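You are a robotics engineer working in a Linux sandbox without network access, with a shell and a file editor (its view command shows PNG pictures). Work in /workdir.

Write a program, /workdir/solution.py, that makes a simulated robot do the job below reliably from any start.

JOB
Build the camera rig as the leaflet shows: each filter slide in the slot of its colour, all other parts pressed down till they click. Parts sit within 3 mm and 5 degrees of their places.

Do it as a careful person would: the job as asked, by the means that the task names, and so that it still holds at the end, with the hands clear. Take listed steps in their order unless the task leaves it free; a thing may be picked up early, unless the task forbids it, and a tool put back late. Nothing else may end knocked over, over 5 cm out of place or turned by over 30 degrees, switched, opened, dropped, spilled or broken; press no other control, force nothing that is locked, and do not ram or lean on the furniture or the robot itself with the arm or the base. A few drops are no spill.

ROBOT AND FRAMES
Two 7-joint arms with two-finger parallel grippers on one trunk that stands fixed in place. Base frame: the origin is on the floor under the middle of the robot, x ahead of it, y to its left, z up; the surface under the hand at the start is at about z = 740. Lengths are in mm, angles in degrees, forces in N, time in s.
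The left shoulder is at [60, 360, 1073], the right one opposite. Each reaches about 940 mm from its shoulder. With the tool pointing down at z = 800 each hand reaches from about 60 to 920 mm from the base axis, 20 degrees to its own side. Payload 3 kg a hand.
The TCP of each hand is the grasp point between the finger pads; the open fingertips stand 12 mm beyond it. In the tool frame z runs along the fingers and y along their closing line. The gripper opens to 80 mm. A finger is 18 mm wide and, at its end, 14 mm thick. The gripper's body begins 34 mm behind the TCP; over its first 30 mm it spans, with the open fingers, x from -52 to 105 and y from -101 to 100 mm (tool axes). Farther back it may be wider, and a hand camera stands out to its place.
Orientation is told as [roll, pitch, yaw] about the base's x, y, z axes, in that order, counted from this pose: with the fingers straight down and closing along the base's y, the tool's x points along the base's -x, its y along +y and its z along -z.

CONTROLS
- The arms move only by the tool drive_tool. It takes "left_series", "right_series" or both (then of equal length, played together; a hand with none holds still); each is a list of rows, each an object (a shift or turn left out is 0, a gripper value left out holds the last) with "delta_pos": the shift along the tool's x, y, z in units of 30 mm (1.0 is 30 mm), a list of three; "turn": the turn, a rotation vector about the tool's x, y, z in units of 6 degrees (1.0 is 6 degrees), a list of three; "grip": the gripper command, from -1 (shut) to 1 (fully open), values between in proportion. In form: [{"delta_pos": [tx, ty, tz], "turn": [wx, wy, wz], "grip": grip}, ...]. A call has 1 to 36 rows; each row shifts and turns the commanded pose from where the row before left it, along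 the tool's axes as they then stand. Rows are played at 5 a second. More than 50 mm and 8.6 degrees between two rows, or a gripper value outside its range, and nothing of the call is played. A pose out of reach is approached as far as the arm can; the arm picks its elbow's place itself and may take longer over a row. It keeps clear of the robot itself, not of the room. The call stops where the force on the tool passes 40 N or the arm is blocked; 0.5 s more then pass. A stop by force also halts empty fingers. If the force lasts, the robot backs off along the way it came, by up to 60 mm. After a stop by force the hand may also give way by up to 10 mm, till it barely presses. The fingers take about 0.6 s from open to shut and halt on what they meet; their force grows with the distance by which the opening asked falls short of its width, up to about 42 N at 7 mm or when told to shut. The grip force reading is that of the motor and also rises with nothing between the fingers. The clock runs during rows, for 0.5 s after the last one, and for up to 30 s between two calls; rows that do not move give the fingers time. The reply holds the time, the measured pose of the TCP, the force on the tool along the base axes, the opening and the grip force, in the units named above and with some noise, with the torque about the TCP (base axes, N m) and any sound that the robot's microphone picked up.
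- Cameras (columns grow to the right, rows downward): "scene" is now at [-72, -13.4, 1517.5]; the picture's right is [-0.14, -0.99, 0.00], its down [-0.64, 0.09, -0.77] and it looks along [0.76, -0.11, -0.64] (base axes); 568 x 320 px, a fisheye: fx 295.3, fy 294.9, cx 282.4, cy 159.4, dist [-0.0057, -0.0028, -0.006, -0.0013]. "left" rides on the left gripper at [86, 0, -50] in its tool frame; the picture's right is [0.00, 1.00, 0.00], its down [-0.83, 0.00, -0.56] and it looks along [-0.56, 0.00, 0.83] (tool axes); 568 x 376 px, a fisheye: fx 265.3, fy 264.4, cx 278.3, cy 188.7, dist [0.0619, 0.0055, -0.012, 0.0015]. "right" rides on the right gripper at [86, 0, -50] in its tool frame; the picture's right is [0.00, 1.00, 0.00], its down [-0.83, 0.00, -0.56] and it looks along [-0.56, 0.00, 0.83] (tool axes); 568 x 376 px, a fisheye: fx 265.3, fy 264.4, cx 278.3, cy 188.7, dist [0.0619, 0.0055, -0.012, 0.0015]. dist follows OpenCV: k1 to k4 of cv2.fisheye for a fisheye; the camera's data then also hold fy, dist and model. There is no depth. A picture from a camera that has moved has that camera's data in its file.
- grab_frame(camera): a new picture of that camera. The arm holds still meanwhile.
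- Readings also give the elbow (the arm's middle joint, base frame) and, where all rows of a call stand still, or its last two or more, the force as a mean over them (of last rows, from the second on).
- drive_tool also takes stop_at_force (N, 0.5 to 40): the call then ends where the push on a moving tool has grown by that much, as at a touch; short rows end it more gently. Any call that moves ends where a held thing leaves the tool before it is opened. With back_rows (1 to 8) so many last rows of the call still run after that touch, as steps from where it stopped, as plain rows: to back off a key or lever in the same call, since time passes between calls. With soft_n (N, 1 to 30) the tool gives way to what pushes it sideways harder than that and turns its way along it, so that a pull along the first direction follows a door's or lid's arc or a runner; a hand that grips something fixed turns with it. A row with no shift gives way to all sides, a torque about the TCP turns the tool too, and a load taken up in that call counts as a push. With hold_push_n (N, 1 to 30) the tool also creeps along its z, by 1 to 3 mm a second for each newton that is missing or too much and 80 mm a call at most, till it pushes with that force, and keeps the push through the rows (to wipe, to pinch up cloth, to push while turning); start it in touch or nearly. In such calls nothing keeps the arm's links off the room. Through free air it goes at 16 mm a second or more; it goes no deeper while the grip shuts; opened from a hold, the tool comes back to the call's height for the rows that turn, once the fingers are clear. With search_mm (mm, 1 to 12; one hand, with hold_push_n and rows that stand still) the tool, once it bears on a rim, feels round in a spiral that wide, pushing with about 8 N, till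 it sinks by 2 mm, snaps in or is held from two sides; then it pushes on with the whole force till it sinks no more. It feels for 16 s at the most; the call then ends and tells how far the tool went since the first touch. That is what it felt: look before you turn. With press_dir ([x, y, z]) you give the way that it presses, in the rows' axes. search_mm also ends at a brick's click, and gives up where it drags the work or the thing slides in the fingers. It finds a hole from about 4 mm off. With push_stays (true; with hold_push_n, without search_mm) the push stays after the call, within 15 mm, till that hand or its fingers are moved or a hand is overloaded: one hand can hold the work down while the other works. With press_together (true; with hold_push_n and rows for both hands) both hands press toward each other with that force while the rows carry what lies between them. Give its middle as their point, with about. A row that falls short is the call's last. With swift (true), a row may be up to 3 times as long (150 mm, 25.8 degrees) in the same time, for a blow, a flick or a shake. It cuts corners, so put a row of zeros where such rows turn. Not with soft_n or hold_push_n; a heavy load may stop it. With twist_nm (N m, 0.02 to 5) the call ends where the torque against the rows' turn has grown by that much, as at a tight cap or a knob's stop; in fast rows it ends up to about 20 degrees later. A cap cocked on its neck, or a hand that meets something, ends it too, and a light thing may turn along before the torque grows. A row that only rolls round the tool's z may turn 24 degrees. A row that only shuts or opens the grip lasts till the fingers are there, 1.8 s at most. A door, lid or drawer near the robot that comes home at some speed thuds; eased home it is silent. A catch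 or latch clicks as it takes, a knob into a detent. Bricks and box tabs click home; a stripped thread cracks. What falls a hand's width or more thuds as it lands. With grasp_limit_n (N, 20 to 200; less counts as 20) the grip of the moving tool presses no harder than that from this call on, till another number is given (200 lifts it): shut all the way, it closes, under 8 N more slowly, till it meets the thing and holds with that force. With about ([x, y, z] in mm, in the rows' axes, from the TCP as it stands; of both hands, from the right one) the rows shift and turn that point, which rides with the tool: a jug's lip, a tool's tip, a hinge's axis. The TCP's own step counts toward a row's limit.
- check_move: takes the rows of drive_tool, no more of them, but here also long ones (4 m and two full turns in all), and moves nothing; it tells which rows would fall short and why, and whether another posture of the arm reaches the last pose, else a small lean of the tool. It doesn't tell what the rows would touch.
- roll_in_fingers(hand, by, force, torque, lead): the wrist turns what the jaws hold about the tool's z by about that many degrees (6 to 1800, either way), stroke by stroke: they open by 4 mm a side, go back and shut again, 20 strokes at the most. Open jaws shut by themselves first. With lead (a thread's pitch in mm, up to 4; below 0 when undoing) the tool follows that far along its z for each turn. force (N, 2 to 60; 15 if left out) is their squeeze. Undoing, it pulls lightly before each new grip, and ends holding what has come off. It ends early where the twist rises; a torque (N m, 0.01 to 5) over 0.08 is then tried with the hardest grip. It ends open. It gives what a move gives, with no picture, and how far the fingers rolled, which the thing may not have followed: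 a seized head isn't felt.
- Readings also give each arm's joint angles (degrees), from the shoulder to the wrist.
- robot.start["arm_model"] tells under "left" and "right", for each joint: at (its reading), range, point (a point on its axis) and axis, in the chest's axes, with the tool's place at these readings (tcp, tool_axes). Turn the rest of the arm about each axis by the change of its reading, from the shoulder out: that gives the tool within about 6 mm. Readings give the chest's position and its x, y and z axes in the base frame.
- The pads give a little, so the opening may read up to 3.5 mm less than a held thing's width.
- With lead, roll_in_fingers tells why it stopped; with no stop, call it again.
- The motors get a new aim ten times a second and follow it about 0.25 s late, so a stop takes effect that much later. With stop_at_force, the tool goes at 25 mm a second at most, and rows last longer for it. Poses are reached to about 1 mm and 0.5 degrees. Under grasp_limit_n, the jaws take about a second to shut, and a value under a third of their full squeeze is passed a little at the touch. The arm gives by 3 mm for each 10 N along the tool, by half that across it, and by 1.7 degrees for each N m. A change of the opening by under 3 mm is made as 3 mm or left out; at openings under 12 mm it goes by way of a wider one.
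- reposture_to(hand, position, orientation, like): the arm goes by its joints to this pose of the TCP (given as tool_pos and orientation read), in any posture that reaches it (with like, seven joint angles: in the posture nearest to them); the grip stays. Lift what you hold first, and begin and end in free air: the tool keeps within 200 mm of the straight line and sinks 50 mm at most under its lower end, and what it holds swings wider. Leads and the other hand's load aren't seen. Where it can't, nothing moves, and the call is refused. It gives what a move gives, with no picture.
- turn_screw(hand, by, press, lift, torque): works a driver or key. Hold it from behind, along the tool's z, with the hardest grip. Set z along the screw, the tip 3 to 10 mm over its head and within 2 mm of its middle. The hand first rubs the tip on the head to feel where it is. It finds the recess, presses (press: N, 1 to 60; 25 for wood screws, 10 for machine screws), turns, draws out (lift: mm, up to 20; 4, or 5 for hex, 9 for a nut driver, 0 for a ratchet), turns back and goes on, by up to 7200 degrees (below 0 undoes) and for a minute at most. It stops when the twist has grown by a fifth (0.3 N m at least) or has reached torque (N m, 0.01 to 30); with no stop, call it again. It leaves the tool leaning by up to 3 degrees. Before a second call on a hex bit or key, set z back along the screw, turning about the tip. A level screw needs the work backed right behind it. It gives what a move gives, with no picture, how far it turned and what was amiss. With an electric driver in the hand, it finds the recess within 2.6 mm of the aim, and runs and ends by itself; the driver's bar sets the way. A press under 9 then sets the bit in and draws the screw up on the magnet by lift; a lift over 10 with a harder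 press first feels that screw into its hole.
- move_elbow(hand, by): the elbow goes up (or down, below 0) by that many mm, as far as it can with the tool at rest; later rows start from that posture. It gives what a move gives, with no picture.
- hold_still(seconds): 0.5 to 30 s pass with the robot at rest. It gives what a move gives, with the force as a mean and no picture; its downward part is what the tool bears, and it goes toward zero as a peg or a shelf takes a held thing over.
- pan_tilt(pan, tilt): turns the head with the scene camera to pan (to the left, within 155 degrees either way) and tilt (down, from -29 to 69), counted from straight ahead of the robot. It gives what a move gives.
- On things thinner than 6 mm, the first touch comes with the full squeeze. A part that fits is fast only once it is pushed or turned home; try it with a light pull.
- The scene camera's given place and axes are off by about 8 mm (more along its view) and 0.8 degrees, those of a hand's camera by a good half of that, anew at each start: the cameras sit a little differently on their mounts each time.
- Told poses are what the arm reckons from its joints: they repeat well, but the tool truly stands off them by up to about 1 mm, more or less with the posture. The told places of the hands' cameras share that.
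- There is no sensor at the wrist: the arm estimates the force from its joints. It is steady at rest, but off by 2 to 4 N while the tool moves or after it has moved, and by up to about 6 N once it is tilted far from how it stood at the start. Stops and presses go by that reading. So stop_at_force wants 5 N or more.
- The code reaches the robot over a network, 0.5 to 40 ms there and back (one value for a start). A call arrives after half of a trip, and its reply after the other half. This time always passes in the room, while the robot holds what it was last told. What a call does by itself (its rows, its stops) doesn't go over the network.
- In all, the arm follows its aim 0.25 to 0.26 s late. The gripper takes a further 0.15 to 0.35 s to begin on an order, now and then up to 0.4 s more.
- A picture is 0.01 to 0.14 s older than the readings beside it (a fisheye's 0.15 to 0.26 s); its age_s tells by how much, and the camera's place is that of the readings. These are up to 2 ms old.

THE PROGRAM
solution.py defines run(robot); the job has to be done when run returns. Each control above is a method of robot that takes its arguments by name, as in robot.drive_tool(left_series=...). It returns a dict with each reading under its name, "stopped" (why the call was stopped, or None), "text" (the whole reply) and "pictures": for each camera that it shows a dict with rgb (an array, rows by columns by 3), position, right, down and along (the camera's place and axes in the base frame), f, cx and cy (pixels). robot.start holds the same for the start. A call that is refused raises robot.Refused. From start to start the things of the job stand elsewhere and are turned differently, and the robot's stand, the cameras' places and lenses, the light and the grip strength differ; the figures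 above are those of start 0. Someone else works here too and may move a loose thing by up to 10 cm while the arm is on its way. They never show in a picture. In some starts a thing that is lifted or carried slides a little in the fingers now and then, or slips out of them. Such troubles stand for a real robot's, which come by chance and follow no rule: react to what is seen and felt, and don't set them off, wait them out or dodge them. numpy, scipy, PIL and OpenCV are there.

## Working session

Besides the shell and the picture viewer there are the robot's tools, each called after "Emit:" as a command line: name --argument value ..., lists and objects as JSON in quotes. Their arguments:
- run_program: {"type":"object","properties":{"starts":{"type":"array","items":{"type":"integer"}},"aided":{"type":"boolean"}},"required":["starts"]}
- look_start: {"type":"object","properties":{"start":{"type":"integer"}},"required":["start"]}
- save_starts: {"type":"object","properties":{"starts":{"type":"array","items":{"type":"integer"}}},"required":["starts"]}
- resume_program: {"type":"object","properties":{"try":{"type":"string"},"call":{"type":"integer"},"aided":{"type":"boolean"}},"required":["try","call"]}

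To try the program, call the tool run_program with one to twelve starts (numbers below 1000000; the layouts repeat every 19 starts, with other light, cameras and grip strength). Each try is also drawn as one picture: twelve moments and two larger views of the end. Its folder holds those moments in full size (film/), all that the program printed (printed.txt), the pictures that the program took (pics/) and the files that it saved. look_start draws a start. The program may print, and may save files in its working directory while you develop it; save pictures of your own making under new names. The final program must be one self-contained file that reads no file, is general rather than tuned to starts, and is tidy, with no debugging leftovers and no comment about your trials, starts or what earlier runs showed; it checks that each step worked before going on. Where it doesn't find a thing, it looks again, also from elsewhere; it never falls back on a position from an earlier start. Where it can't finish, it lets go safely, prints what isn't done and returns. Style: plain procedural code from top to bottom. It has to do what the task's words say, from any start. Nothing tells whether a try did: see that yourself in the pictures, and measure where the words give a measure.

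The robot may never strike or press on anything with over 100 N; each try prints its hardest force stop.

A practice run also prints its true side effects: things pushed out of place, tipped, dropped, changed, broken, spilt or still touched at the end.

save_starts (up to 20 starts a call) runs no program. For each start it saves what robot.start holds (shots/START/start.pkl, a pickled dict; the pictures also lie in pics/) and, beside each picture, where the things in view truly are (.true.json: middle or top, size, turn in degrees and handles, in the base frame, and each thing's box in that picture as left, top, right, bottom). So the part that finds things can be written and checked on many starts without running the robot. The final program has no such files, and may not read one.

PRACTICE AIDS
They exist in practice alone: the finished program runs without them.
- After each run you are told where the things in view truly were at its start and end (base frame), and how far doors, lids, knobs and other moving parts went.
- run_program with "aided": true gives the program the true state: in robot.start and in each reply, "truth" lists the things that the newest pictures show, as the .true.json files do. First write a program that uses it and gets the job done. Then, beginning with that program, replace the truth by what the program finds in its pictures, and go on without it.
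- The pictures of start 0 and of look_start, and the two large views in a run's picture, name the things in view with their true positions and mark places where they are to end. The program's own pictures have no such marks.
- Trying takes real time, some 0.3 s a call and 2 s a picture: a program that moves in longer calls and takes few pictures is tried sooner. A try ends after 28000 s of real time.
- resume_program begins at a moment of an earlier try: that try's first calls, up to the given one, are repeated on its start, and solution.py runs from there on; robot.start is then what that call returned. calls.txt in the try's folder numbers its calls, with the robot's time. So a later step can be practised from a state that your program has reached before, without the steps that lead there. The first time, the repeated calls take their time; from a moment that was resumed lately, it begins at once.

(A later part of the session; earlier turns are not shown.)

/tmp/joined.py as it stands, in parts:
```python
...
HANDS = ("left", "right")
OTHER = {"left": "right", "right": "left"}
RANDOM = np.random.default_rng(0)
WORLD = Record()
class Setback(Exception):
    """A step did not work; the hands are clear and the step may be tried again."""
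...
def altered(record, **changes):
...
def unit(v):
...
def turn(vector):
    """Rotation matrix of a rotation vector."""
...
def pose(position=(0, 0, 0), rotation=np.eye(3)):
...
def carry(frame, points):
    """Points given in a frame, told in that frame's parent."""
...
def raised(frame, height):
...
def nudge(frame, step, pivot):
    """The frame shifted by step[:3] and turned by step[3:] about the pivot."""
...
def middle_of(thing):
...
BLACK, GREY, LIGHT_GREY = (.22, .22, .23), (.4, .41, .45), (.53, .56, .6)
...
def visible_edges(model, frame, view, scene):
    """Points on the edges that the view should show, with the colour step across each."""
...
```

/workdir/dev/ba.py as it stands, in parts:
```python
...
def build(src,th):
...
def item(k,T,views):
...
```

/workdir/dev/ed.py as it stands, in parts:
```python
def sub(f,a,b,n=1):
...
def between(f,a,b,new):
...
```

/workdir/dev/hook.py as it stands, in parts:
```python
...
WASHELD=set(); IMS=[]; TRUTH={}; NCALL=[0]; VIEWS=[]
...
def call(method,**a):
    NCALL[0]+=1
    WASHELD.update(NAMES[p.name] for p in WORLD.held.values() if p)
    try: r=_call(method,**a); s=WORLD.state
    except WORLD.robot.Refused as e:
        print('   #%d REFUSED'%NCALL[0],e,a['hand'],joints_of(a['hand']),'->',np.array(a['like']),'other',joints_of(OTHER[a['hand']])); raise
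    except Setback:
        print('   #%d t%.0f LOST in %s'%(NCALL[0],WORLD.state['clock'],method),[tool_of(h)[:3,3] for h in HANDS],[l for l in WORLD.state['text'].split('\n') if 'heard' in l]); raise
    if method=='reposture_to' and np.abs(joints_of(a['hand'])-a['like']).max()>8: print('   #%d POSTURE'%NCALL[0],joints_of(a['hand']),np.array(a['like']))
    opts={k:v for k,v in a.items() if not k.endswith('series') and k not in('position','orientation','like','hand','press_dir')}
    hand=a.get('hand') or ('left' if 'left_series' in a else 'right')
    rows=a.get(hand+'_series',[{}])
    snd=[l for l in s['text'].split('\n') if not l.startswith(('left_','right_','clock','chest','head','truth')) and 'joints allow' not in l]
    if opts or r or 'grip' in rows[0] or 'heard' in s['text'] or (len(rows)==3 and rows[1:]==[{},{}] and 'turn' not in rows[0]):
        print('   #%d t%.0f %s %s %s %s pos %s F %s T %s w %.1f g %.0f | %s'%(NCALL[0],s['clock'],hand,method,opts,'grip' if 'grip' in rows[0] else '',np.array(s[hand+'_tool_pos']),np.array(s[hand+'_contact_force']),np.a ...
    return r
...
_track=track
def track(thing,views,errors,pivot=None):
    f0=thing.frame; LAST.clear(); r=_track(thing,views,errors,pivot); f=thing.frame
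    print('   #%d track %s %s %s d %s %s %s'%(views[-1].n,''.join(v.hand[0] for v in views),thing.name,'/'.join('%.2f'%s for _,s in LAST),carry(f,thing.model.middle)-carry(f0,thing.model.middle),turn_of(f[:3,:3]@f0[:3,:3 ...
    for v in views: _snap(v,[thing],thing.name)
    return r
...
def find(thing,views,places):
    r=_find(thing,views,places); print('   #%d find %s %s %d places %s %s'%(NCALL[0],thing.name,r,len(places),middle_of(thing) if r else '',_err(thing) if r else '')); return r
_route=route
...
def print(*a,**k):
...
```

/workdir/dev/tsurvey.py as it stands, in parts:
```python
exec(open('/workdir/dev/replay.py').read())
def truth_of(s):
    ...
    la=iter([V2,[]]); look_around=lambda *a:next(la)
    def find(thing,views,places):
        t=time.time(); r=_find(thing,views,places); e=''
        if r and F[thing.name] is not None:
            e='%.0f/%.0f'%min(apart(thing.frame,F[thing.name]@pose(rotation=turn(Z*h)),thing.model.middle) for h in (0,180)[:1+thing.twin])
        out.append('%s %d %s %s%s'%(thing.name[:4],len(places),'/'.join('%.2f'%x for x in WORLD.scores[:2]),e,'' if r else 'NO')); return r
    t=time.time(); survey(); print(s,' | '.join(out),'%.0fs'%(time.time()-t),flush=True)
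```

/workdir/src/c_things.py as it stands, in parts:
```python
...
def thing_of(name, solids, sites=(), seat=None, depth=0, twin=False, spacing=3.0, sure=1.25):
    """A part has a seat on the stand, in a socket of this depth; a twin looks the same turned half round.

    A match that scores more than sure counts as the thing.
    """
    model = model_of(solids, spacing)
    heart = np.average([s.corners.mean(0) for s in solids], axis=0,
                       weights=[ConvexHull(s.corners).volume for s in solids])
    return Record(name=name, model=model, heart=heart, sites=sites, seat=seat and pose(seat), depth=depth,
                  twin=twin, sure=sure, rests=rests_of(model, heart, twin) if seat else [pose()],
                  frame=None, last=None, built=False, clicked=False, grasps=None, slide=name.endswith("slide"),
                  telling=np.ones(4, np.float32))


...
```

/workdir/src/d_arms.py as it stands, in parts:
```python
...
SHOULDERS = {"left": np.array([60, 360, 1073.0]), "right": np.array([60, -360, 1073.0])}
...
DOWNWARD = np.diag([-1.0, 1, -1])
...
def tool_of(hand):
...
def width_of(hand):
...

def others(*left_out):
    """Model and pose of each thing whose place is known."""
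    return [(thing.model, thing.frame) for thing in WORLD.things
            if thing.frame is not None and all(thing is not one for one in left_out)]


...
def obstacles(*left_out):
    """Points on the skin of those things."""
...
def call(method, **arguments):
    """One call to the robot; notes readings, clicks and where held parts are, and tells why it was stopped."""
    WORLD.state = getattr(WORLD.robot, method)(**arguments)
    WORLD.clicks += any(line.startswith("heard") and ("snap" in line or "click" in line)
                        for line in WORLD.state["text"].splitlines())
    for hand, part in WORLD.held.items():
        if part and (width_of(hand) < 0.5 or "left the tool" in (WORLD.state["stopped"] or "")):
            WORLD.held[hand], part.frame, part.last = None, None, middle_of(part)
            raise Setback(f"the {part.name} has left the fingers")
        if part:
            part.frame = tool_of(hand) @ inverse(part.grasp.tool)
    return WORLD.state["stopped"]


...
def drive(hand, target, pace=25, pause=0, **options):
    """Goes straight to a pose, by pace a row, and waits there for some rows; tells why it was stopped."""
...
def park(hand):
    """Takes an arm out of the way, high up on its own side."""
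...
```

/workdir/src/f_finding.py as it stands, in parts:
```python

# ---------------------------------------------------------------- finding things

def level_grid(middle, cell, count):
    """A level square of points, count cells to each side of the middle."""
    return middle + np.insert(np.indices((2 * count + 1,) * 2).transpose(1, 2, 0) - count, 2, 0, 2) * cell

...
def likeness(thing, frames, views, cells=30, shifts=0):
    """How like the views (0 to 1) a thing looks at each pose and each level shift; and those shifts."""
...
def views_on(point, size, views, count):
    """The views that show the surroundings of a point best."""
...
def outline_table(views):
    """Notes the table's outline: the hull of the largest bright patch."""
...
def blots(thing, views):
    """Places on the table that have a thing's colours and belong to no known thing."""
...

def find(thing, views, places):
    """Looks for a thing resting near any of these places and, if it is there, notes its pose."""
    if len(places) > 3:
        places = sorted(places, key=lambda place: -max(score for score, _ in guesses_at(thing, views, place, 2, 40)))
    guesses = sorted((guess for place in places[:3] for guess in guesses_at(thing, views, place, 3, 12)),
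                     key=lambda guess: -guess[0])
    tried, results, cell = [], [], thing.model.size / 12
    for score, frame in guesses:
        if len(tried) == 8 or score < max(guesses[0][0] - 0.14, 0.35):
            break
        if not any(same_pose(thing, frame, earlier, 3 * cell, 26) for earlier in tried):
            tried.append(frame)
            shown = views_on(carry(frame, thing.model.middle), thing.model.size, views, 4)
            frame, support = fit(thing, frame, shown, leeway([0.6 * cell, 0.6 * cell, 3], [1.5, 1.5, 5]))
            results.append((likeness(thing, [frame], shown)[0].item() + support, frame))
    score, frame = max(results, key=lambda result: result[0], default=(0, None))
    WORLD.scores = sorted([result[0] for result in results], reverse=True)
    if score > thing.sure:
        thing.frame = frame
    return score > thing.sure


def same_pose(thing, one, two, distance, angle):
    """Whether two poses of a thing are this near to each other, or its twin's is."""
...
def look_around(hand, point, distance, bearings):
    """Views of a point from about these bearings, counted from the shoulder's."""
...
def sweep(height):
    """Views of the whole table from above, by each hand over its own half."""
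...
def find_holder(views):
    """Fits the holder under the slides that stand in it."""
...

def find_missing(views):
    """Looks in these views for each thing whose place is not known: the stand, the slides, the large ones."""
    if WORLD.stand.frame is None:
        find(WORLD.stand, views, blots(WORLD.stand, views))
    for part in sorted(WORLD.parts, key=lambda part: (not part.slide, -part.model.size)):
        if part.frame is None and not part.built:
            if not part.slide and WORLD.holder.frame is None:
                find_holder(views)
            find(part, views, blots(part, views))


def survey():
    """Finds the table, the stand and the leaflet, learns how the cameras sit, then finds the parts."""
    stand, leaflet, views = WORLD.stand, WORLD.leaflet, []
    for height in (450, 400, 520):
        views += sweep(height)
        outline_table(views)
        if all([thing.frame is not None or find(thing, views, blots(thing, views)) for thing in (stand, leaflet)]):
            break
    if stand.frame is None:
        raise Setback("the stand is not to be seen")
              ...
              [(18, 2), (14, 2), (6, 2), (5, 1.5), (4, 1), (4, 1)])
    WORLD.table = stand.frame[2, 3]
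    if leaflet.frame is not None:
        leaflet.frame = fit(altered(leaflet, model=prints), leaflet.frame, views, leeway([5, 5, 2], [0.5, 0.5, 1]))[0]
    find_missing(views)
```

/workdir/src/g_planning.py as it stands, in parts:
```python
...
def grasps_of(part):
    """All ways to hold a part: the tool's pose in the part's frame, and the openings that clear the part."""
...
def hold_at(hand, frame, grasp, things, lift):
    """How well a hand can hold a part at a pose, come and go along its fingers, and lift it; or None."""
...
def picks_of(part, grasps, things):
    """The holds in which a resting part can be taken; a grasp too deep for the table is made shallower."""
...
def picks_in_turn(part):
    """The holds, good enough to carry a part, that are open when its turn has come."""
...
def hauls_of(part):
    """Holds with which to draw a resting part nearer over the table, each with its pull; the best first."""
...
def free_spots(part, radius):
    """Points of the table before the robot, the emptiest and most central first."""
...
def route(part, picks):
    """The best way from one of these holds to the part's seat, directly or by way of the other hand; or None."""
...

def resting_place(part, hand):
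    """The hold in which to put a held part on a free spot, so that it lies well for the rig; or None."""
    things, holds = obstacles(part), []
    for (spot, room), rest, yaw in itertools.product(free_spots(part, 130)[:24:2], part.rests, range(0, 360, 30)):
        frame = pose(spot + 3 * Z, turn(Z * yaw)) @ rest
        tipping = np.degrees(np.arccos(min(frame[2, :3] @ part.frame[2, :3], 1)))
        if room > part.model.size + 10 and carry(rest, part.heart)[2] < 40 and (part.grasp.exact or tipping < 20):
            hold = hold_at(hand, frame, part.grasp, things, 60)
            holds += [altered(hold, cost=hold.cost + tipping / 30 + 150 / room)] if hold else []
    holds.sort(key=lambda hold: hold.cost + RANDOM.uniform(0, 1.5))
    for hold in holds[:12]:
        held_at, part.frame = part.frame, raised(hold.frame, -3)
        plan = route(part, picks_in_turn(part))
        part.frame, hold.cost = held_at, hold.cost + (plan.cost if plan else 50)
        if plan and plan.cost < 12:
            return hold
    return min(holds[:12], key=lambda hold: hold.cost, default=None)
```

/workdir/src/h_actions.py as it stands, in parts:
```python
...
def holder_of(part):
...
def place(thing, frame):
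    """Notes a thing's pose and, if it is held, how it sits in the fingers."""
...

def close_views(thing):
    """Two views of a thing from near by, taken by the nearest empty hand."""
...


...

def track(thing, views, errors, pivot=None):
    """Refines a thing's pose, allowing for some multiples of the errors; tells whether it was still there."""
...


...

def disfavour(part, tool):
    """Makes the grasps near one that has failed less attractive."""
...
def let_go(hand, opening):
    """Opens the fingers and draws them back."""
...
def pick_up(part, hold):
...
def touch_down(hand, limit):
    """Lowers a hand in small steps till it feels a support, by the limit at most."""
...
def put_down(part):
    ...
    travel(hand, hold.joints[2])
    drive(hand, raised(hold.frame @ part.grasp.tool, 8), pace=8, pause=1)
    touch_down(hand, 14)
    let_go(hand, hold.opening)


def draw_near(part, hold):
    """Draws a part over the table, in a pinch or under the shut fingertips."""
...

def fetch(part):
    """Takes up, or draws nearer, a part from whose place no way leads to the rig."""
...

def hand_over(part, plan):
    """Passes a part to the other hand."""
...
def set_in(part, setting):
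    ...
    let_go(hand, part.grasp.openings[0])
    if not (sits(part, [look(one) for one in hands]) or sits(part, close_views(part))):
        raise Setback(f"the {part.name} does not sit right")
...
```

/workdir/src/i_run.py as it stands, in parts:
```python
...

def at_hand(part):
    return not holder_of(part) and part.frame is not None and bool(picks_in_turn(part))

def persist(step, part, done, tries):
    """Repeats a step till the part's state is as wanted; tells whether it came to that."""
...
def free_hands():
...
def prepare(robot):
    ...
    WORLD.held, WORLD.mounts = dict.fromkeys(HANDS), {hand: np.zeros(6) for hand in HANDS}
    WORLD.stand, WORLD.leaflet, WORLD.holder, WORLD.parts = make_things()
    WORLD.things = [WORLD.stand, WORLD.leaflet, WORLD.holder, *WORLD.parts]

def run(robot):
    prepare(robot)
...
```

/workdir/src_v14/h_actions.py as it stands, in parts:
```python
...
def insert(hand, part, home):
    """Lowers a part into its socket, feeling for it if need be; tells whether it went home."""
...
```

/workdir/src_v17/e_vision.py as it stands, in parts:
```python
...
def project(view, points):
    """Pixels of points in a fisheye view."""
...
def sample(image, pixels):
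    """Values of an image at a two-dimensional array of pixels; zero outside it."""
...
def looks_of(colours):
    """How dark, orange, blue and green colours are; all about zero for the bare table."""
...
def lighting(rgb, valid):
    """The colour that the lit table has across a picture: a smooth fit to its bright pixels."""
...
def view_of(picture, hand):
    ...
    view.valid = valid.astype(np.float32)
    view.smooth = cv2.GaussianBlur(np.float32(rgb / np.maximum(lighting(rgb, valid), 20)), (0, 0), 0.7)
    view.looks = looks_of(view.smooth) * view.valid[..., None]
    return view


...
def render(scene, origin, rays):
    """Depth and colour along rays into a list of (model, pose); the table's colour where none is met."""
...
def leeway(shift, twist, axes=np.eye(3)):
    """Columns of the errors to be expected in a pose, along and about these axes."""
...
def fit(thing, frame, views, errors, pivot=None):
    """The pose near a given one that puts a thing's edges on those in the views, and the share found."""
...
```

```bash
cd /workdir; cat > /tmp/e9.py <<'EOF'
import sys; sys.path.insert(0,'/workdir/dev')
from ed import *
sub('d_arms.py','''            WORLD.held[hand], part.frame, part.last = None, None, middle_of(part)
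''','''            WORLD.held[hand], part.frame, part.last = None, None, lowered(part.model, part.frame)
''')
sub('d_arms.py','''def others(*left_out):''','''def lowered(model, frame):
    """A pose moved straight down till the model touches the table."""
    return raised(frame, WORLD.table - carry(frame, model.corners)[:, 2].min())


def others(*left_out):''')
between('h_actions.py','def close_views(','def track(','''def close_views(thing, frame):
    """Two views of a thing at a pose from near by, taken by the nearest empty hand."""
    point = carry(frame, thing.model.middle)
    hand = min(HANDS, key=lambda hand: (bool(WORLD.held[hand]), np.linalg.norm(point - SHOULDERS[hand])))
    park(OTHER[hand])
    return look_around(hand, point, 170 + thing.model.size, RANDOM.uniform(35, 55) * np.array([-1, 1]))


def locate(thing):
    """Looks closely at a resting thing and settles its pose; if it has gone, searches the table."""
    for doubt in DOUBTS:
        if thing.frame is not None:
            thing.last = thing.frame
        if thing.last is not None:
            point, views = carry(thing.last, thing.model.middle), close_views(thing, thing.last)
            thing.frame = None
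            if find(thing, views, [point], doubt) or find(thing, views, blots(thing, views), doubt):
                if thing.slide and not same_pose(thing, thing.frame, thing.last, 10, 10):
                    find_beside(thing, views)
                if np.linalg.norm(middle_of(thing) - point) < 60:
                    return
                continue
        find_missing(sweep(RANDOM.uniform(400, 480)), doubt)
    raise Setback(f"the {thing.name} is not to be seen")


def find_beside(slide, views):
    """When a slide has moved, its holder and the other slide may have gone with it."""
    for thing in WORLD.parts + [WORLD.holder]:
        if thing.frame is not None and thing is not slide and (thing.slide or thing is WORLD.holder):
            thing.last, thing.frame = thing.frame, None
            if thing.slide:
                find(thing, views, blots(thing, views))
    find_holder(views)
    if WORLD.holder.frame is None:
        WORLD.holder.frame = WORLD.holder.last


''')
sub('h_actions.py','close_views(part)))','close_views(part, seat)))')
sub('f_finding.py','''def find(thing, views, places):
    """Looks for a thing resting near any of these places and, if it is there, notes its pose."""
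''','''def find(thing, views, places, doubt=0):
    """Looks for a thing resting near any of these places and, if it is there, notes its pose."""
''')
sub('f_finding.py','''    tried, results, cell = [], [], thing.model.size / 12
    for score, frame in guesses:
        if len(tried) == 8 or score < max(guesses[0][0] - 0.14, 0.35):
            break
        if not any(same_pose(thing, frame, earlier, 3 * cell, 26) for earlier in tried):
            tried.append(frame)
            shown = views_on(carry(frame, thing.model.middle), thing.model.size, views, 4)
            frame, support = fit(thing, frame, shown, leeway([0.6 * cell, 0.6 * cell, 3], [1.5, 1.5, 5]))
            results.append((likeness(thing, [frame], shown)[0].item() + support, frame))
''','''    starts, results, cell = [], [], thing.model.size / 12
    for score, frame in guesses:
        if len(starts) == 8 or score < max(guesses[0][0] - 0.14, 0.35) - doubt:
            break
        if not any(same_pose(thing, frame, earlier, 3 * cell, 26) for earlier in starts):
            starts.append(frame)
    for frame in starts + ([] if thing.last is None else [thing.last]):
        shown = views_on(carry(frame, thing.model.middle), thing.model.size, views, 4)
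        if shown:
            frame, support = fit(thing, frame, shown, leeway([0.6 * cell, 0.6 * cell, 3], [1.5, 1.5, 5]))
            results.append((likeness(thing, [frame], shown)[0].item() + support, frame))
''')
sub('f_finding.py','''    if score > thing.sure:
        thing.frame = frame
    return score > thing.sure
''','''    if score > thing.sure - doubt:
        thing.frame = frame
    return score > thing.sure - doubt
''')
sub('f_finding.py','def find_missing(views):','def find_missing(views, doubt=0):')
sub('f_finding.py','find(WORLD.stand, views, blots(WORLD.stand, views))','find(WORLD.stand, views, blots(WORLD.stand, views), doubt)')
sub('f_finding.py','find(part, views, blots(part, views))','find(part, views, blots(part, views), doubt)')
sub('f_finding.py','''# ---------------------------------------------------------------- finding things
''','''# ---------------------------------------------------------------- finding things

DOUBTS = (0, 0.04, 0.08, 0.12, 0.16)  # by how much less a match may score, search after search

''')
sub('f_finding.py','''    for height in (450, 400, 520):
        views += sweep(height)
        outline_table(views)
        if all([thing.frame is not None or find(thing, views, blots(thing, views)) for thing in (stand, leaflet)]):
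            break
''','''    for height, doubt in zip((450, 400, 520, 430), DOUBTS):
        views += sweep(height)
        outline_table(views)
        if all([thing.frame is not None or find(thing, views, blots(thing, views), doubt)
                for thing in (stand, leaflet)]):
            break
''')
sub('f_finding.py','''    WORLD.table = stand.frame[2, 3]
''','''    WORLD.table = stand.frame[2, 3]
    learn_tones(views)
''')
sub('f_finding.py','''[0.5, 0.5, 1]))[0]
    find_missing(views)
''','''[0.5, 0.5, 1]))[0]
    find_missing(views)
    for doubt in DOUBTS[1:]:
        if any(part.frame is None for part in WORLD.parts):
            find_missing(sweep(RANDOM.uniform(380, 450)), doubt)
''')
sub('f_finding.py','def survey():','''def learn_tones(views):
    """Finds for each camera the power that gives the stand its known grey."""
    points = level_grid(middle_of(WORLD.stand), 6.0, 25)
    for hand in HANDS:
        powers = [1.0]
        for view in (view for view in views if view.hand == hand):
            eye = view.frame[:3, 3]
            seen = sample(view.plain.mean(2) * view.valid, project(view, points)).ravel()
            wanted = render([(WORLD.stand.model, WORLD.stand.frame)], eye, unit(points - eye).reshape(-1, 3))[1].mean(1)
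            kept = (seen > 0.1) & (seen < 0.85) & (np.abs(wanted - np.mean(GREY)) < 0.02)
            powers += list(np.log(wanted[kept]) / np.log(seen[kept]))
        WORLD.tones[hand] = float(np.clip(np.median(powers), 0.85, 1.7))
    for view in views:
        retone(view)


def survey():''')
sub('e_vision.py','''    view.smooth = cv2.GaussianBlur(np.float32(rgb / np.maximum(lighting(rgb, valid), 20)), (0, 0), 0.7)
    view.looks = looks_of(view.smooth) * view.valid[..., None]
    return view
''','''    view.plain = cv2.GaussianBlur(np.float32(rgb / np.maximum(lighting(rgb, valid), 20)), (0, 0), 0.7)
    retone(view)
    return view


def retone(view):
    """Corrects a view's colours by its camera's tone."""
    view.smooth = view.plain ** WORLD.tones[view.hand]
    view.looks = looks_of(view.smooth) * view.valid[..., None]
''')
sub('i_run.py','''    WORLD.stand, WORLD.leaflet''','''    WORLD.tones = dict.fromkeys(HANDS, 1.0)
    WORLD.stand, WORLD.leaflet''')
sub('c_things.py','A match that scores more than sure counts as the thing.','A match that scores more than sure counts as the thing; last is the pose in which it was last known.')
EOF
python3 /tmp/e9.py; sed -i 's/def find(thing,views,places):/def find(thing,views,places,*a):/; s/_find(thing,views,places)/_find(thing,views,places,*a)/' dev/tsurvey.py dev/replay.py dev/hook.py; sed -i "s/print(s,' | '.join(out)/print(s,WORLD.tones,' | '.join(out)/" dev/tsurvey.py; cat dev/lay.py | head -40
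export OMP_NUM_THREADS=1 OPENBLAS_NUM_THREADS=1; (python3 dev/tsurvey.py 017_start21 017_start27 017_start19 017_start22 017_start23 017_start24) > /tmp/ts1.txt 2>&1 & (python3 dev/tsurvey.py 017_start32 017_start31 017_start25 017_start28 017_start29 017_start33 > /tmp/ts2.txt 2>&1); wait; cat /tmp/ts1.txt /tmp/ts2.txt | cut -c1-330
```

```text
exec(open('/workdir/dev/load.py').read()); exec(open('/workdir/dev/common.py').read())
def layout(s):
    T={}
    for c in ['scene','left','right']:
        for t in json.load(open(f'shots/{s}/pics/000_{c}.true.json'))['things']: T[t['name']]=t
    for f in glob.glob(f'runs/00[89]_start{s}/log.pkl'): T.update({t['name']:t for l in pickle.load(open(f,'rb')) for t in l[3]})
    prepare(Record(start=pickle.load(open(f'shots/{s}/start.pkl','rb'))))
    WORLD.outline=np.array([[-1,0,300],[1,0,-1000],[0,1,-520],[0,-1,-700.]])
    for t in WORLD.things: t.frame=true_frame(t,T) if NAMES[t.name] in T else None
    WORLD.leaflet.model=model_of(easel_solids(),8)
    return T
21 {'left': 1.6850237532061798, 'right': 1.083165167963068} stan 24 1.10/0.96 9/2 | leaf 23 1.30/0.71 10/1 | blue 4 1.06/0.79 2/1 | oran 9 1.18/0.97 2/1 | came 15 1.29/1.17 1/1 | matt 10 1.42/1.39 1/1 | moni 10 1.68/1.36 3/1 | hand 8 1.46/1.10 1/1 | batt 6 1.58/1.57 1/0 38s
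27 {'left': 1.0661876849326932, 'right': 1.1044412569109363} stan 24 1.07/0.96 7/1 | leaf 24 1.15/0.69 11/1 | blue 4 1.12/0.89 11/2 | oran 5 1.24 1/1 | came 24 1.52/1.35 1/0 | matt 24 1.34/1.20 2/1 | moni 20 1.64/1.59 2/1 | hand 18 1.45/1.05 1/1 | batt 17 1.60/1.58 1/1 51s
19 {'left': 1.145751298236418, 'right': 1.2255249459373336} stan 24 1.22/1.09 6/1 | leaf 23 1.48 5/3 | blue 3 1.12 0/0 | oran 4 1.21 1/1 | came 18 1.54/1.36 1/1 | matt 13 1.36/1.29 2/1 | moni 8 1.58/1.57 2/1 | hand 6 1.58/1.06 2/0 | batt 4 1.75/1.72 0/1 40s
22 {'left': 1.1173575454004578, 'right': 1.0399420442159757} stan 24 1.31/1.16 2/0 | leaf 24 1.45/0.75 8/1 | blue 3 1.23 1/1 | oran 4 1.34 1/1 | came 16 1.50/1.39 1/1 | matt 12 1.40/1.40 1/0 | moni 7 1.74/1.42 1/1 | hand 6 1.56/0.89 1/1 | batt 4 1.64/1.64 1/0 39s
23 {'left': 1.0146183881976691, 'right': 1.0997015958067344} stan 24 1.25/1.07 3/0 | leaf 21 1.11 4/2 | blue 4 1.16 2/1 | oran 3 1.26/0.96 1/2 | came 16 1.50/1.36 2/1 | matt 14 1.39/1.26 2/0 | moni 10 1.66/1.57 3/1 | hand 7 1.44/1.02 2/1 | batt 5 1.57/1.55 2/1 42s
24 {'left': 1.0322620116363157, 'right': 1.0663801583567636} stan 24 1.18/1.04 7/0 | leaf 24 1.27 6/1 | blue 4 1.12/0.76 2/1 | oran 4 1.20 3/0 | came 17 1.54/1.39 2/0 | matt 14 1.48/1.43 3/1 | moni 9 1.65/1.42 1/1 | hand 7 1.44/1.02 2/0 | batt 6 1.50/1.49 3/1 40s
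32 {'left': 1.0580630510359217, 'right': 1.086018800963342} stan 24 1.13/1.00 5/2 | leaf 23 1.27/0.80 5/1 | blue 4 1.25 2/1 | oran 5 1.35 2/1 | came 13 1.53/1.42 1/0 | matt 9 1.36/1.19 1/1 | moni 7 1.66/1.38 1/0 | hand 5 1.44/1.10 2/0 | batt 4 1.62/1.60 1/1 38s
31 {'left': 1.0556039982118122, 'right': 1.058379362616667} stan 24 1.24/1.13 2/2 | leaf 24 1.50/0.77 4/1 | blue 4 1.14/0.83 3/2 | oran 5 1.38/0.83 2/1 | came 18 1.58/1.45 1/1 | matt 14 1.46/1.02 2/0 | moni 10 1.63/1.40 3/1 | hand 8 1.50/0.95 2/0 | batt 6 1.52/1.48 3/1 41s
25 {'left': 1.052163742533748, 'right': 0.9395164284771099} stan 24 1.29/1.14 1/0 | leaf 22 1.30 8/1 | blue 4 1.13 4/1 | oran 5 1.20 2/1 | came 13 1.51/1.37 3/1 | matt 10 1.36/1.30 3/1 | moni 7 1.64/1.38 4/1 | hand 5 1.50/0.90 3/0 | batt 3 1.54/1.48 3/1 38s
28 {'left': 1.085949452264367, 'right': 1.0908651321600764} stan 24 1.20/1.00 9/0 | leaf 21 1.28 8/2 | blue 4 1.09 3/2 | oran 5 1.30/1.17 2/1 | came 16 1.56/1.47 1/0 | matt 11 1.42/1.26 1/0 | moni 6 1.56/1.37 2/1 | hand 4 1.45/1.14 2/1 | batt 2 1.63/1.60 1/0 38s
29 {'left': 1.0208700615967838, 'right': 1.0634177640166782} stan 24 1.33/1.15 4/1 | leaf 24 1.46 7/1 | blue 2 1.14 2/2 | oran 3 1.35/0.79 2/1 | came 13 1.50/1.40 2/1 | matt 12 1.44/1.43 2/1 | moni 7 1.53/1.38 1/1 | hand 5 1.54/1.54 3/1 | batt 3 1.64/1.60 2/1 39s
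33 {'left': 1.0142826918555508, 'right': 0.9520373159560696} stan 24 1.24/1.06 8/1 | leaf 24 1.22 5/1 | blue 4 1.26 2/1 | oran 6 1.24 1/2 | came 24 1.49/1.39 2/0 | matt 23 1.41/1.41 1/1 | moni 19 1.71/1.41 2/1 | hand 17 1.47/0.95 2/0 | batt 15 1.55/1.52 2/1 47s
```

```bash
cd /workdir; cat dev/tplan.py; grep -vE "drive_tool \{\}  pos|track|calib" runs/017_start29/log.txt | head -60 | cut -c1-200
```

```text
exec(open('/workdir/dev/lay.py').read())
which=sys.argv[1].split(',')
d=lambda h:'%s %s %s o%d c%.1f'%(h.hand,h.grasp.tool[:3,3].round(),h.grasp.tool[:3,2].round(1),h.opening,h.cost)
for s in (map(int,sys.argv[2:]) if len(sys.argv)>2 else range(19)):
    try: layout(s)
    except Exception as e: print(s,'no layout',e); continue
    if WORLD.stand.frame is None: continue
    for p in WORLD.parts:
        if p.frame is None or not (p.name in which or which==['all']): continue
        t=time.time(); r=route(p,picks_in_turn(p))
        print(s,p.name,*(['cost %.1f'%r.cost,d(r.pick),'->',d(r.setting),'room %.0f'%between_hands(r.pick,r.setting) if r.meeting else ''] if r else ['NONE']),'%.1fs'%(time.time()-t),flush=True)
   #31 find stand True 24 places [520.9 -59.2 764.1] err [-2.1  1.8  0.1] tilt 0
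   #31 find leaflet True 24 places [ 746.4 -235.4  778.3] err [-73.6 -20.4 -94.7] tilt 0
   #58 find blue slide True 18 places [ 617.3 -548.5  793.2] err [-0.7  1.5 -0.8] tilt 0
   #58 find orange slide True 17 places [ 610.8 -597.2  793.8] err [-1.2  0.8 -0.2] tilt 0
   #58 find camera True 13 places [722.7 176.7 769.2] err [ 0.7 -0.3  1.2] tilt 90
   #58 find matte box True 12 places [ 396.1 -421.   767.1] err [-0.9 -0.   0.1] tilt 90
   #58 find monitor True 7 places [ 569.7 -283.4  751.2] err [-0.3 -0.4  0.2] tilt 94
   #58 find handle True 5 places [811.2 292.3 757.9] err [ 0.2 -0.7  1.9] tilt 90
   #58 find battery True 3 places [827.   64.  758.7] err [ 0.  -1.   0.7] tilt 90
   #58 t76 >> locate battery
   #69 find battery True 1 places [827.3  63.7 758.5] err [ 0.3 -1.3  0.5] tilt 90
   #69 t120 >> fetch battery
   #69 t120 >> pick_up battery
   #74 t130 left drive_tool {} grip pos [829.9 120.  841.8] F [ 0.5 -0.9  1.3] T [ 17.   7. -10.] w 80.1 g 0 | 
   #79 t135 left drive_tool {'stop_at_force': 10}  pos [828.   75.9 763.5] F [ 1.1  1.  -2.1] T [-29.   5.  -8.] w 80.1 g 0 | 
   #80 t137 left drive_tool {} grip pos [828.3  75.6 764. ] F [ 0.1 -0.5  1.3] T [-14.   4. -11.] w 69.9 g 31 | 
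   #83 t140 >> put_down battery
   route battery 76 cost 8.5 left [ 0.  0. 14.] o74 c1.7 -> right [ 5.  0. 56.] o74 c1.1 tilt 0
   #84 t145 LOST in reposture_to [array([827.5, 155.9, 869.2]), array([ 431. , -465.5, 1119.1])] []
the battery has left the fingers; trying again
   #84 t145 >> locate battery
   #87 t151 left drive_tool {} grip pos [ 514.8  399.8 1118.5] F [ 0.4 -1.4  0.2] T [33. 12. -2.] w 80.1 g 0 | 
   #116 find battery True 2 places [839.4 139.1 758.5] err [ 0.4 -0.9  0.5] tilt 90
   #128 find battery True 1 places [839.5 139.3 758.8] err [ 0.5 -0.7  0.8] tilt 90
   #128 t200 >> fetch battery
   #128 t200 >> pick_up battery
   #133 t210 left drive_tool {} grip pos [836.3 149.7 845.9] F [ 0.7 -0.8 -1.4] T [  6. -12.  -5.] w 80.1 g 0 | 
   #138 t215 left drive_tool {'stop_at_force': 10}  pos [843.3 126.8 758.5] F [-0.9 -0.3 -1.2] T [ 9. -8. -2.] w 80.1 g 0 | 
   #139 t217 left drive_tool {} grip pos [843.2 126.8 758.5] F [-1.8  0.   1.4] T [26. 15.  0.] w 69.9 g 31 | 
   #142 t220 >> put_down battery
   route battery 79 cost 8.2 left [ 0.  0. 14.] o74 c1.4 -> right [ 5.  0. 56.] o74 c1.1 tilt 0
   #152 t238 left drive_tool {} grip pos [473.7 148.8 760. ] F [ 0.7 -3.3 -0.9] T [27. -5. -3.] w 79.8 g 0 | 
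   #154 t241 >> locate battery
   #156 POSTURE [  2.1  -2.   21.2 150.4  19.2  25.9 -63.9] [ 14.   -1.8   9.3 150.5  17.9  25.5 -63. ]
   #160 POSTURE [  1.   -2.1  25.5 150.7  -4.3  25.2  19.9] [ -8.1  -2.3  34.7 150.7  -3.1  25.2  19. ]
   #161 POSTURE [  0.2  -2.2  27.9 150.7 -14.9  25.3  60.8] [-13.1  -2.5  41.4 150.7 -13.7  25.   60. ]
   #163 find battery True 1 places [481.1 160.5 758.6] err [ 1.1 -0.5  0.6] tilt 90
   #163 t252 >> locate camera
   #171 find camera True 1 places [722.9 176.3 768.3] err [ 0.9 -0.7  0.3] tilt 90
   route camera 6 cost 11.6 left [66.  0. 39.] o74 c3.7 -> right [-15.   0.  58.] o78 c1.8 tilt 15
   #171 t267 >> pick_up camera
   #176 t278 left drive_tool {} grip pos [764.4 177.7 858.4] F [-1.5  1.3  1.4] T [ -5. -26.  -3.] w 73.8 g 0 | 
   #181 t283 left drive_tool {'stop_at_force': 10}  pos [764.2 176.7 769.3] F [ 0.2 -0.9 -0.2] T [33. -6. -1.] w 73.8 g 0 | 
   #182 t285 left drive_tool {} grip pos [764.1 176.8 769.2] F [-1.6  0.   0.7] T [ 40. -13.  -4.] w 51.7 g 31 | 
   route camera 1 cost 7.7 left [67.  0. 39.] o74 c0.0 -> right [-15.   0.  58.] o78 c1.8 tilt 15
   #185 t288 >> hand_over camera
   #194 t302 right drive_tool {} grip pos [535.9  35.  943.8] F [-0.9  0.8 -2.9] T [35. -5. -3.] w 80.1 g 0 | 
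   #199 t307 right drive_tool {'stop_at_force': 10}  pos [561.5 100.6 885.8] F [-1.8 -0.4 -3.9] T [ 34. -14.  10.] w 80.1 g 0 | 
   #200 t309 right drive_tool {} grip pos [561.8 100.2 886.1] F [-2.2 -0.6 -2.8] T [ 57. -19.  36.] w 56.2 g 30 | 
   #201 t310 left drive_tool {} grip pos [641.2 125.3 889.6] F [-2.3 -0.4 -1.5] T [-13. -22.   9.] w 73.6 g 0 | 
   route camera 1 cost 1.9 right [-14.   1.  57.] o78 c0.0 -> right [-14.   1.  57.] o78 c1.9 tilt 16
   #207 t319 >> set_in camera
   #213 REFUSED it found no way there; nothing moved left [-48.  -21.3  71.3 147.4  55.4 118.1  -8.4] -> [-43.7 -11.8 112.6 153.2  90.5 169.   15.4] other [ 25.6  23.7   2.3 115.2  14.   52.8  39.4]
   height 0.5353017285192436 [-3.8 -1.8 19.4]
   #236 t355 right drive_tool {} grip pos [545.  -69.8 841.6] F [ 1.8 -0.2 -0.3] T [ 30.  23. -18.] w 78.0 g 0 | 
off camera [1.1 0.6] [-10.   -0.3  42.8   1. ]
   #240 t358 >> locate battery
   #248 POSTURE [ 11.6  -1.8  13.1 150.4   6.6  25.6 -21.5] [  2.7  -1.9  22.1 150.5   7.2  25.4 -21.9]
   #249 POSTURE [ 10.9  -1.9  15.4 150.7  -4.6  24.9  20.1] [ -6.6  -2.2  33.1 150.6  -3.2  25.1  19. ]
   #252 find battery True 1 places [481.3 160.6 758.4] err [ 1.3 -0.4  0.4] tilt 90
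```

View /workdir/runs/017_start29/film.png

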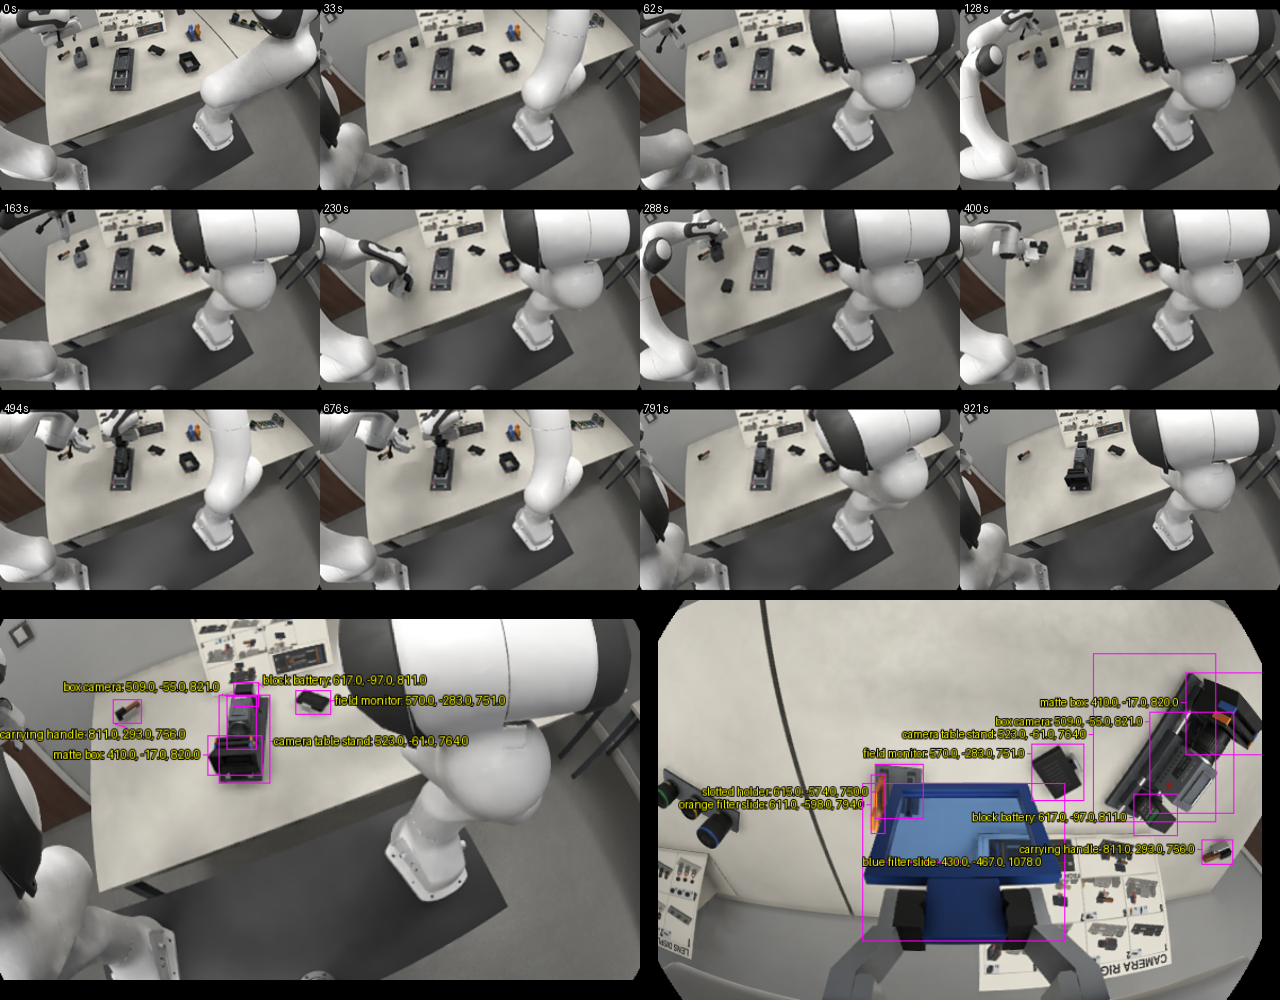

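```bash
cd /workdir; cat > /tmp/e10.py <<'EOF'
import sys; sys.path.insert(0,'/workdir/dev')
from ed import *
between('g_planning.py','def resting_place(',None,'''def resting_place(part, hand):
    """The hold in which to put a held part on a free spot, so that it lies well for the rig; or None."""
    things, holds = obstacles(part), []
    rests = [(rest, 0) for rest in part.rests if carry(rest, part.heart)[2] < 40]
    for rotation in (part.frame[:3, :3], DOWNWARD @ part.grasp.tool[:3, :3].T):
        rest = lowered(part.model, pose(-rotation @ part.model.middle, rotation))
        rests.append((raised(rest, -WORLD.table), 20))
    for (spot, room), (rest, cost), yaw in itertools.product(free_spots(part, 130)[:36:3], rests, range(0, 360, 30)):
        frame = pose(spot + 3 * Z, turn(Z * yaw)) @ rest
        tipping = np.degrees(np.arccos(min(frame[2, :3] @ part.frame[2, :3], 1)))
        if room > part.model.size + 10 and (part.grasp.exact or tipping < 20 or cost):
            hold = hold_at(hand, frame, part.grasp, things, 60)
            holds += [altered(hold, cost=hold.cost + cost + tipping / 30 + 150 / room)] if hold else []
    holds.sort(key=lambda hold: hold.cost + RANDOM.uniform(0, 1.5))
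    for hold in holds[:12]:
        held_at, part.frame = part.frame, raised(hold.frame, -3)
        plan = route(part, picks_in_turn(part))
        part.frame, hold.cost = held_at, hold.cost + (plan.cost if plan else 15)
        if plan and plan.cost < 12 and hold.cost < 28:
            return hold
    return min(holds[:12], key=lambda hold: hold.cost, default=None)
''')
sub('h_actions.py','''    drive(hand, raised(hold.frame @ part.grasp.tool, 8), pace=8, pause=1)
    touch_down(hand, 14)
    let_go(hand, hold.opening)
''','''    above = 8 if part.grasp.exact else 36
    drive(hand, raised(hold.frame @ part.grasp.tool, above), pace=8, pause=1)
    touch_down(hand, above + 6)
    let_go(hand, hold.opening)
''')
between('h_actions.py','def track(','def disfavour(','''def track(thing, views, errors, pivot=None, swings=()):
    """Refines a thing's pose within some multiples of the errors, also from swung poses; tells if it was there."""
    fits = [(*fit(thing, thing.frame, views, errors * wide, pivot), 0.03 * wide) for wide in (1, 3)]
    if fits[0][1] < 0.4:
        fits += [(*fit(thing, nudge(thing.frame, np.r_[0, 0, 0, swing], pivot), views, errors * 3, pivot), 0.15)
                 for swing in swings]
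    frame, support, _ = max(fits, key=lambda entry: entry[1] - entry[2])
    if support > 0.26:
        place(thing, frame)
    return support > 0.26


def measure(hand, views):
    """Finds how the part sits in the fingers, between which it may have slid or swung."""
    part, tool = WORLD.held[hand], tool_of(hand)
    swings = np.outer((-40, -27, -14, 14, 27, 40), tool[:3, 1])
    if abs(width_of(hand) - part.grasp.width) > 8 or not any(
            track(part, views, leeway([slid, 0.8, slid], [0.6, 2, 0.6], tool[:3, :3]), tool[:3, 3], swings)
            for slid in (1.5, 4.5)):
        part.grasp.exact = False
        raise Setback(f"the {part.name} cannot be made out in the fingers")


''')
between('h_actions.py','def fetch(','def hand_over(','''def ways_to_fetch(part):
    """Holds with which to draw a part nearer, unless it is easily taken up, and holds to take it up."""
    picks = picks_of(part, grasps_of(part), obstacles(part))
    return [] if picks and picks[0].cost < 5.5 else hauls_of(part), picks


def fetch(part):
    """Takes up, or draws nearer, a part from whose place no way leads to the rig."""
    hauls, picks = ways_to_fetch(part)
    if hauls:
        draw_near(part, hauls[0])
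    elif picks:
        pick_up(part, picks[0])
    else:
        raise Setback(f"no hand gets at the {part.name}")


''')
between('i_run.py','def at_hand(','def persist(','''def can_wait(part):
    """Whether a part may lie as it does: a hand gets at it when its turn comes, or none does now."""
    return not holder_of(part) and (part.frame is None or picks_in_turn(part) or not any(ways_to_fetch(part)))


''')
between('i_run.py','def run(',None,'''def build():
    survey()
    for index, part in enumerate(WORLD.parts):
        for later in WORLD.parts[index + 1:]:
            persist(bring_near, later, can_wait, 5)
            free_hands()
        if not persist(advance, part, lambda part: part.built, 30):
            return


def run(robot):
    prepare(robot)
    for step in (build, free_hands, lambda: park("left"), lambda: park("right")):
        try:
            step()
        except Setback as setback:
            print(setback)
    left = [part.name for part in WORLD.parts if not part.built]
    print("Not built in: " + ", ".join(left) if left else "The rig is built.")
''')
sub('../dev/hook.py','''def track(thing,views,errors,pivot=None):
    f0=thing.frame; LAST.clear(); r=_track(thing,views,errors,pivot); f=thing.frame
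''','''def track(thing,views,*a):
    f0=thing.frame; LAST.clear(); r=_track(thing,views,*a); f=thing.frame
    W='W'+'+'.join('%.0f'%visible_edges(thing.model,f,v,others(thing)).weight.sum() for v in views)
''')
sub('../dev/hook.py',"'/'.join('%.2f'%s for _,s in LAST),","'/'.join('%.2f'%s for _,s in LAST)+' '+W,")
sub('../dev/hook.py','''    NCALL[0]+=1
    WASHELD''','''    NCALL[0]+=1
    if NCALL[0]>1500: raise RuntimeError('too many calls')
    WASHELD''')
sub('../dev/hook.py',"print('   #%d find %s %s %d places %s %s'%(NCALL[0],thing.name,r,len(places),","print('   #%d find %s %s %s %d places %s %s'%(NCALL[0],thing.name,r,'/'.join('%.2f'%x for x in WORLD.scores[:3]),len(places),")
EOF
python3 /tmp/e10.py; cat src/i_run.py | sed -n 1,50p; sh dev/mk.sh
```

```text
# ---------------------------------------------------------------- the job

def advance(part):
    """Takes the next step that brings a part nearer to its seat."""
    if WORLD.stand_moved:
        locate(WORLD.stand)
        WORLD.stand_moved = False
    hand = holder_of(part)
    if hand:
        part.grasp.uses += 1
        held = Record(hand=hand, grasp=part.grasp, opening=part.grasp.openings[0], cost=0)
        plan = part.grasp.exact and part.grasp.uses <= 3 and route(part, [held])
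        if not plan:
            disfavour(part, part.grasp.meant)
            put_down(part)
        elif plan.meeting:
            hand_over(part, plan)
        else:
            set_in(part, plan.setting)
    else:
        locate(part)
        plan = route(part, picks_in_turn(part))
        if plan:
            pick_up(part, plan.pick)
        else:
            fetch(part)


def bring_near(part):
    """Takes the next step that brings a part to where a hand gets at it when its turn comes."""
    if holder_of(part):
        put_down(part)
    else:
        locate(part)
        fetch(part)
    if not holder_of(part):
        locate(part)


def can_wait(part):
    """Whether a part may lie as it does: a hand gets at it when its turn comes, or none does now."""
    return not holder_of(part) and (part.frame is None or picks_in_turn(part) or not any(ways_to_fetch(part)))


def persist(step, part, done, tries):
    """Repeats a step till the part's state is as wanted; tells whether it came to that."""
    for _ in range(tries):
        if done(part):
```

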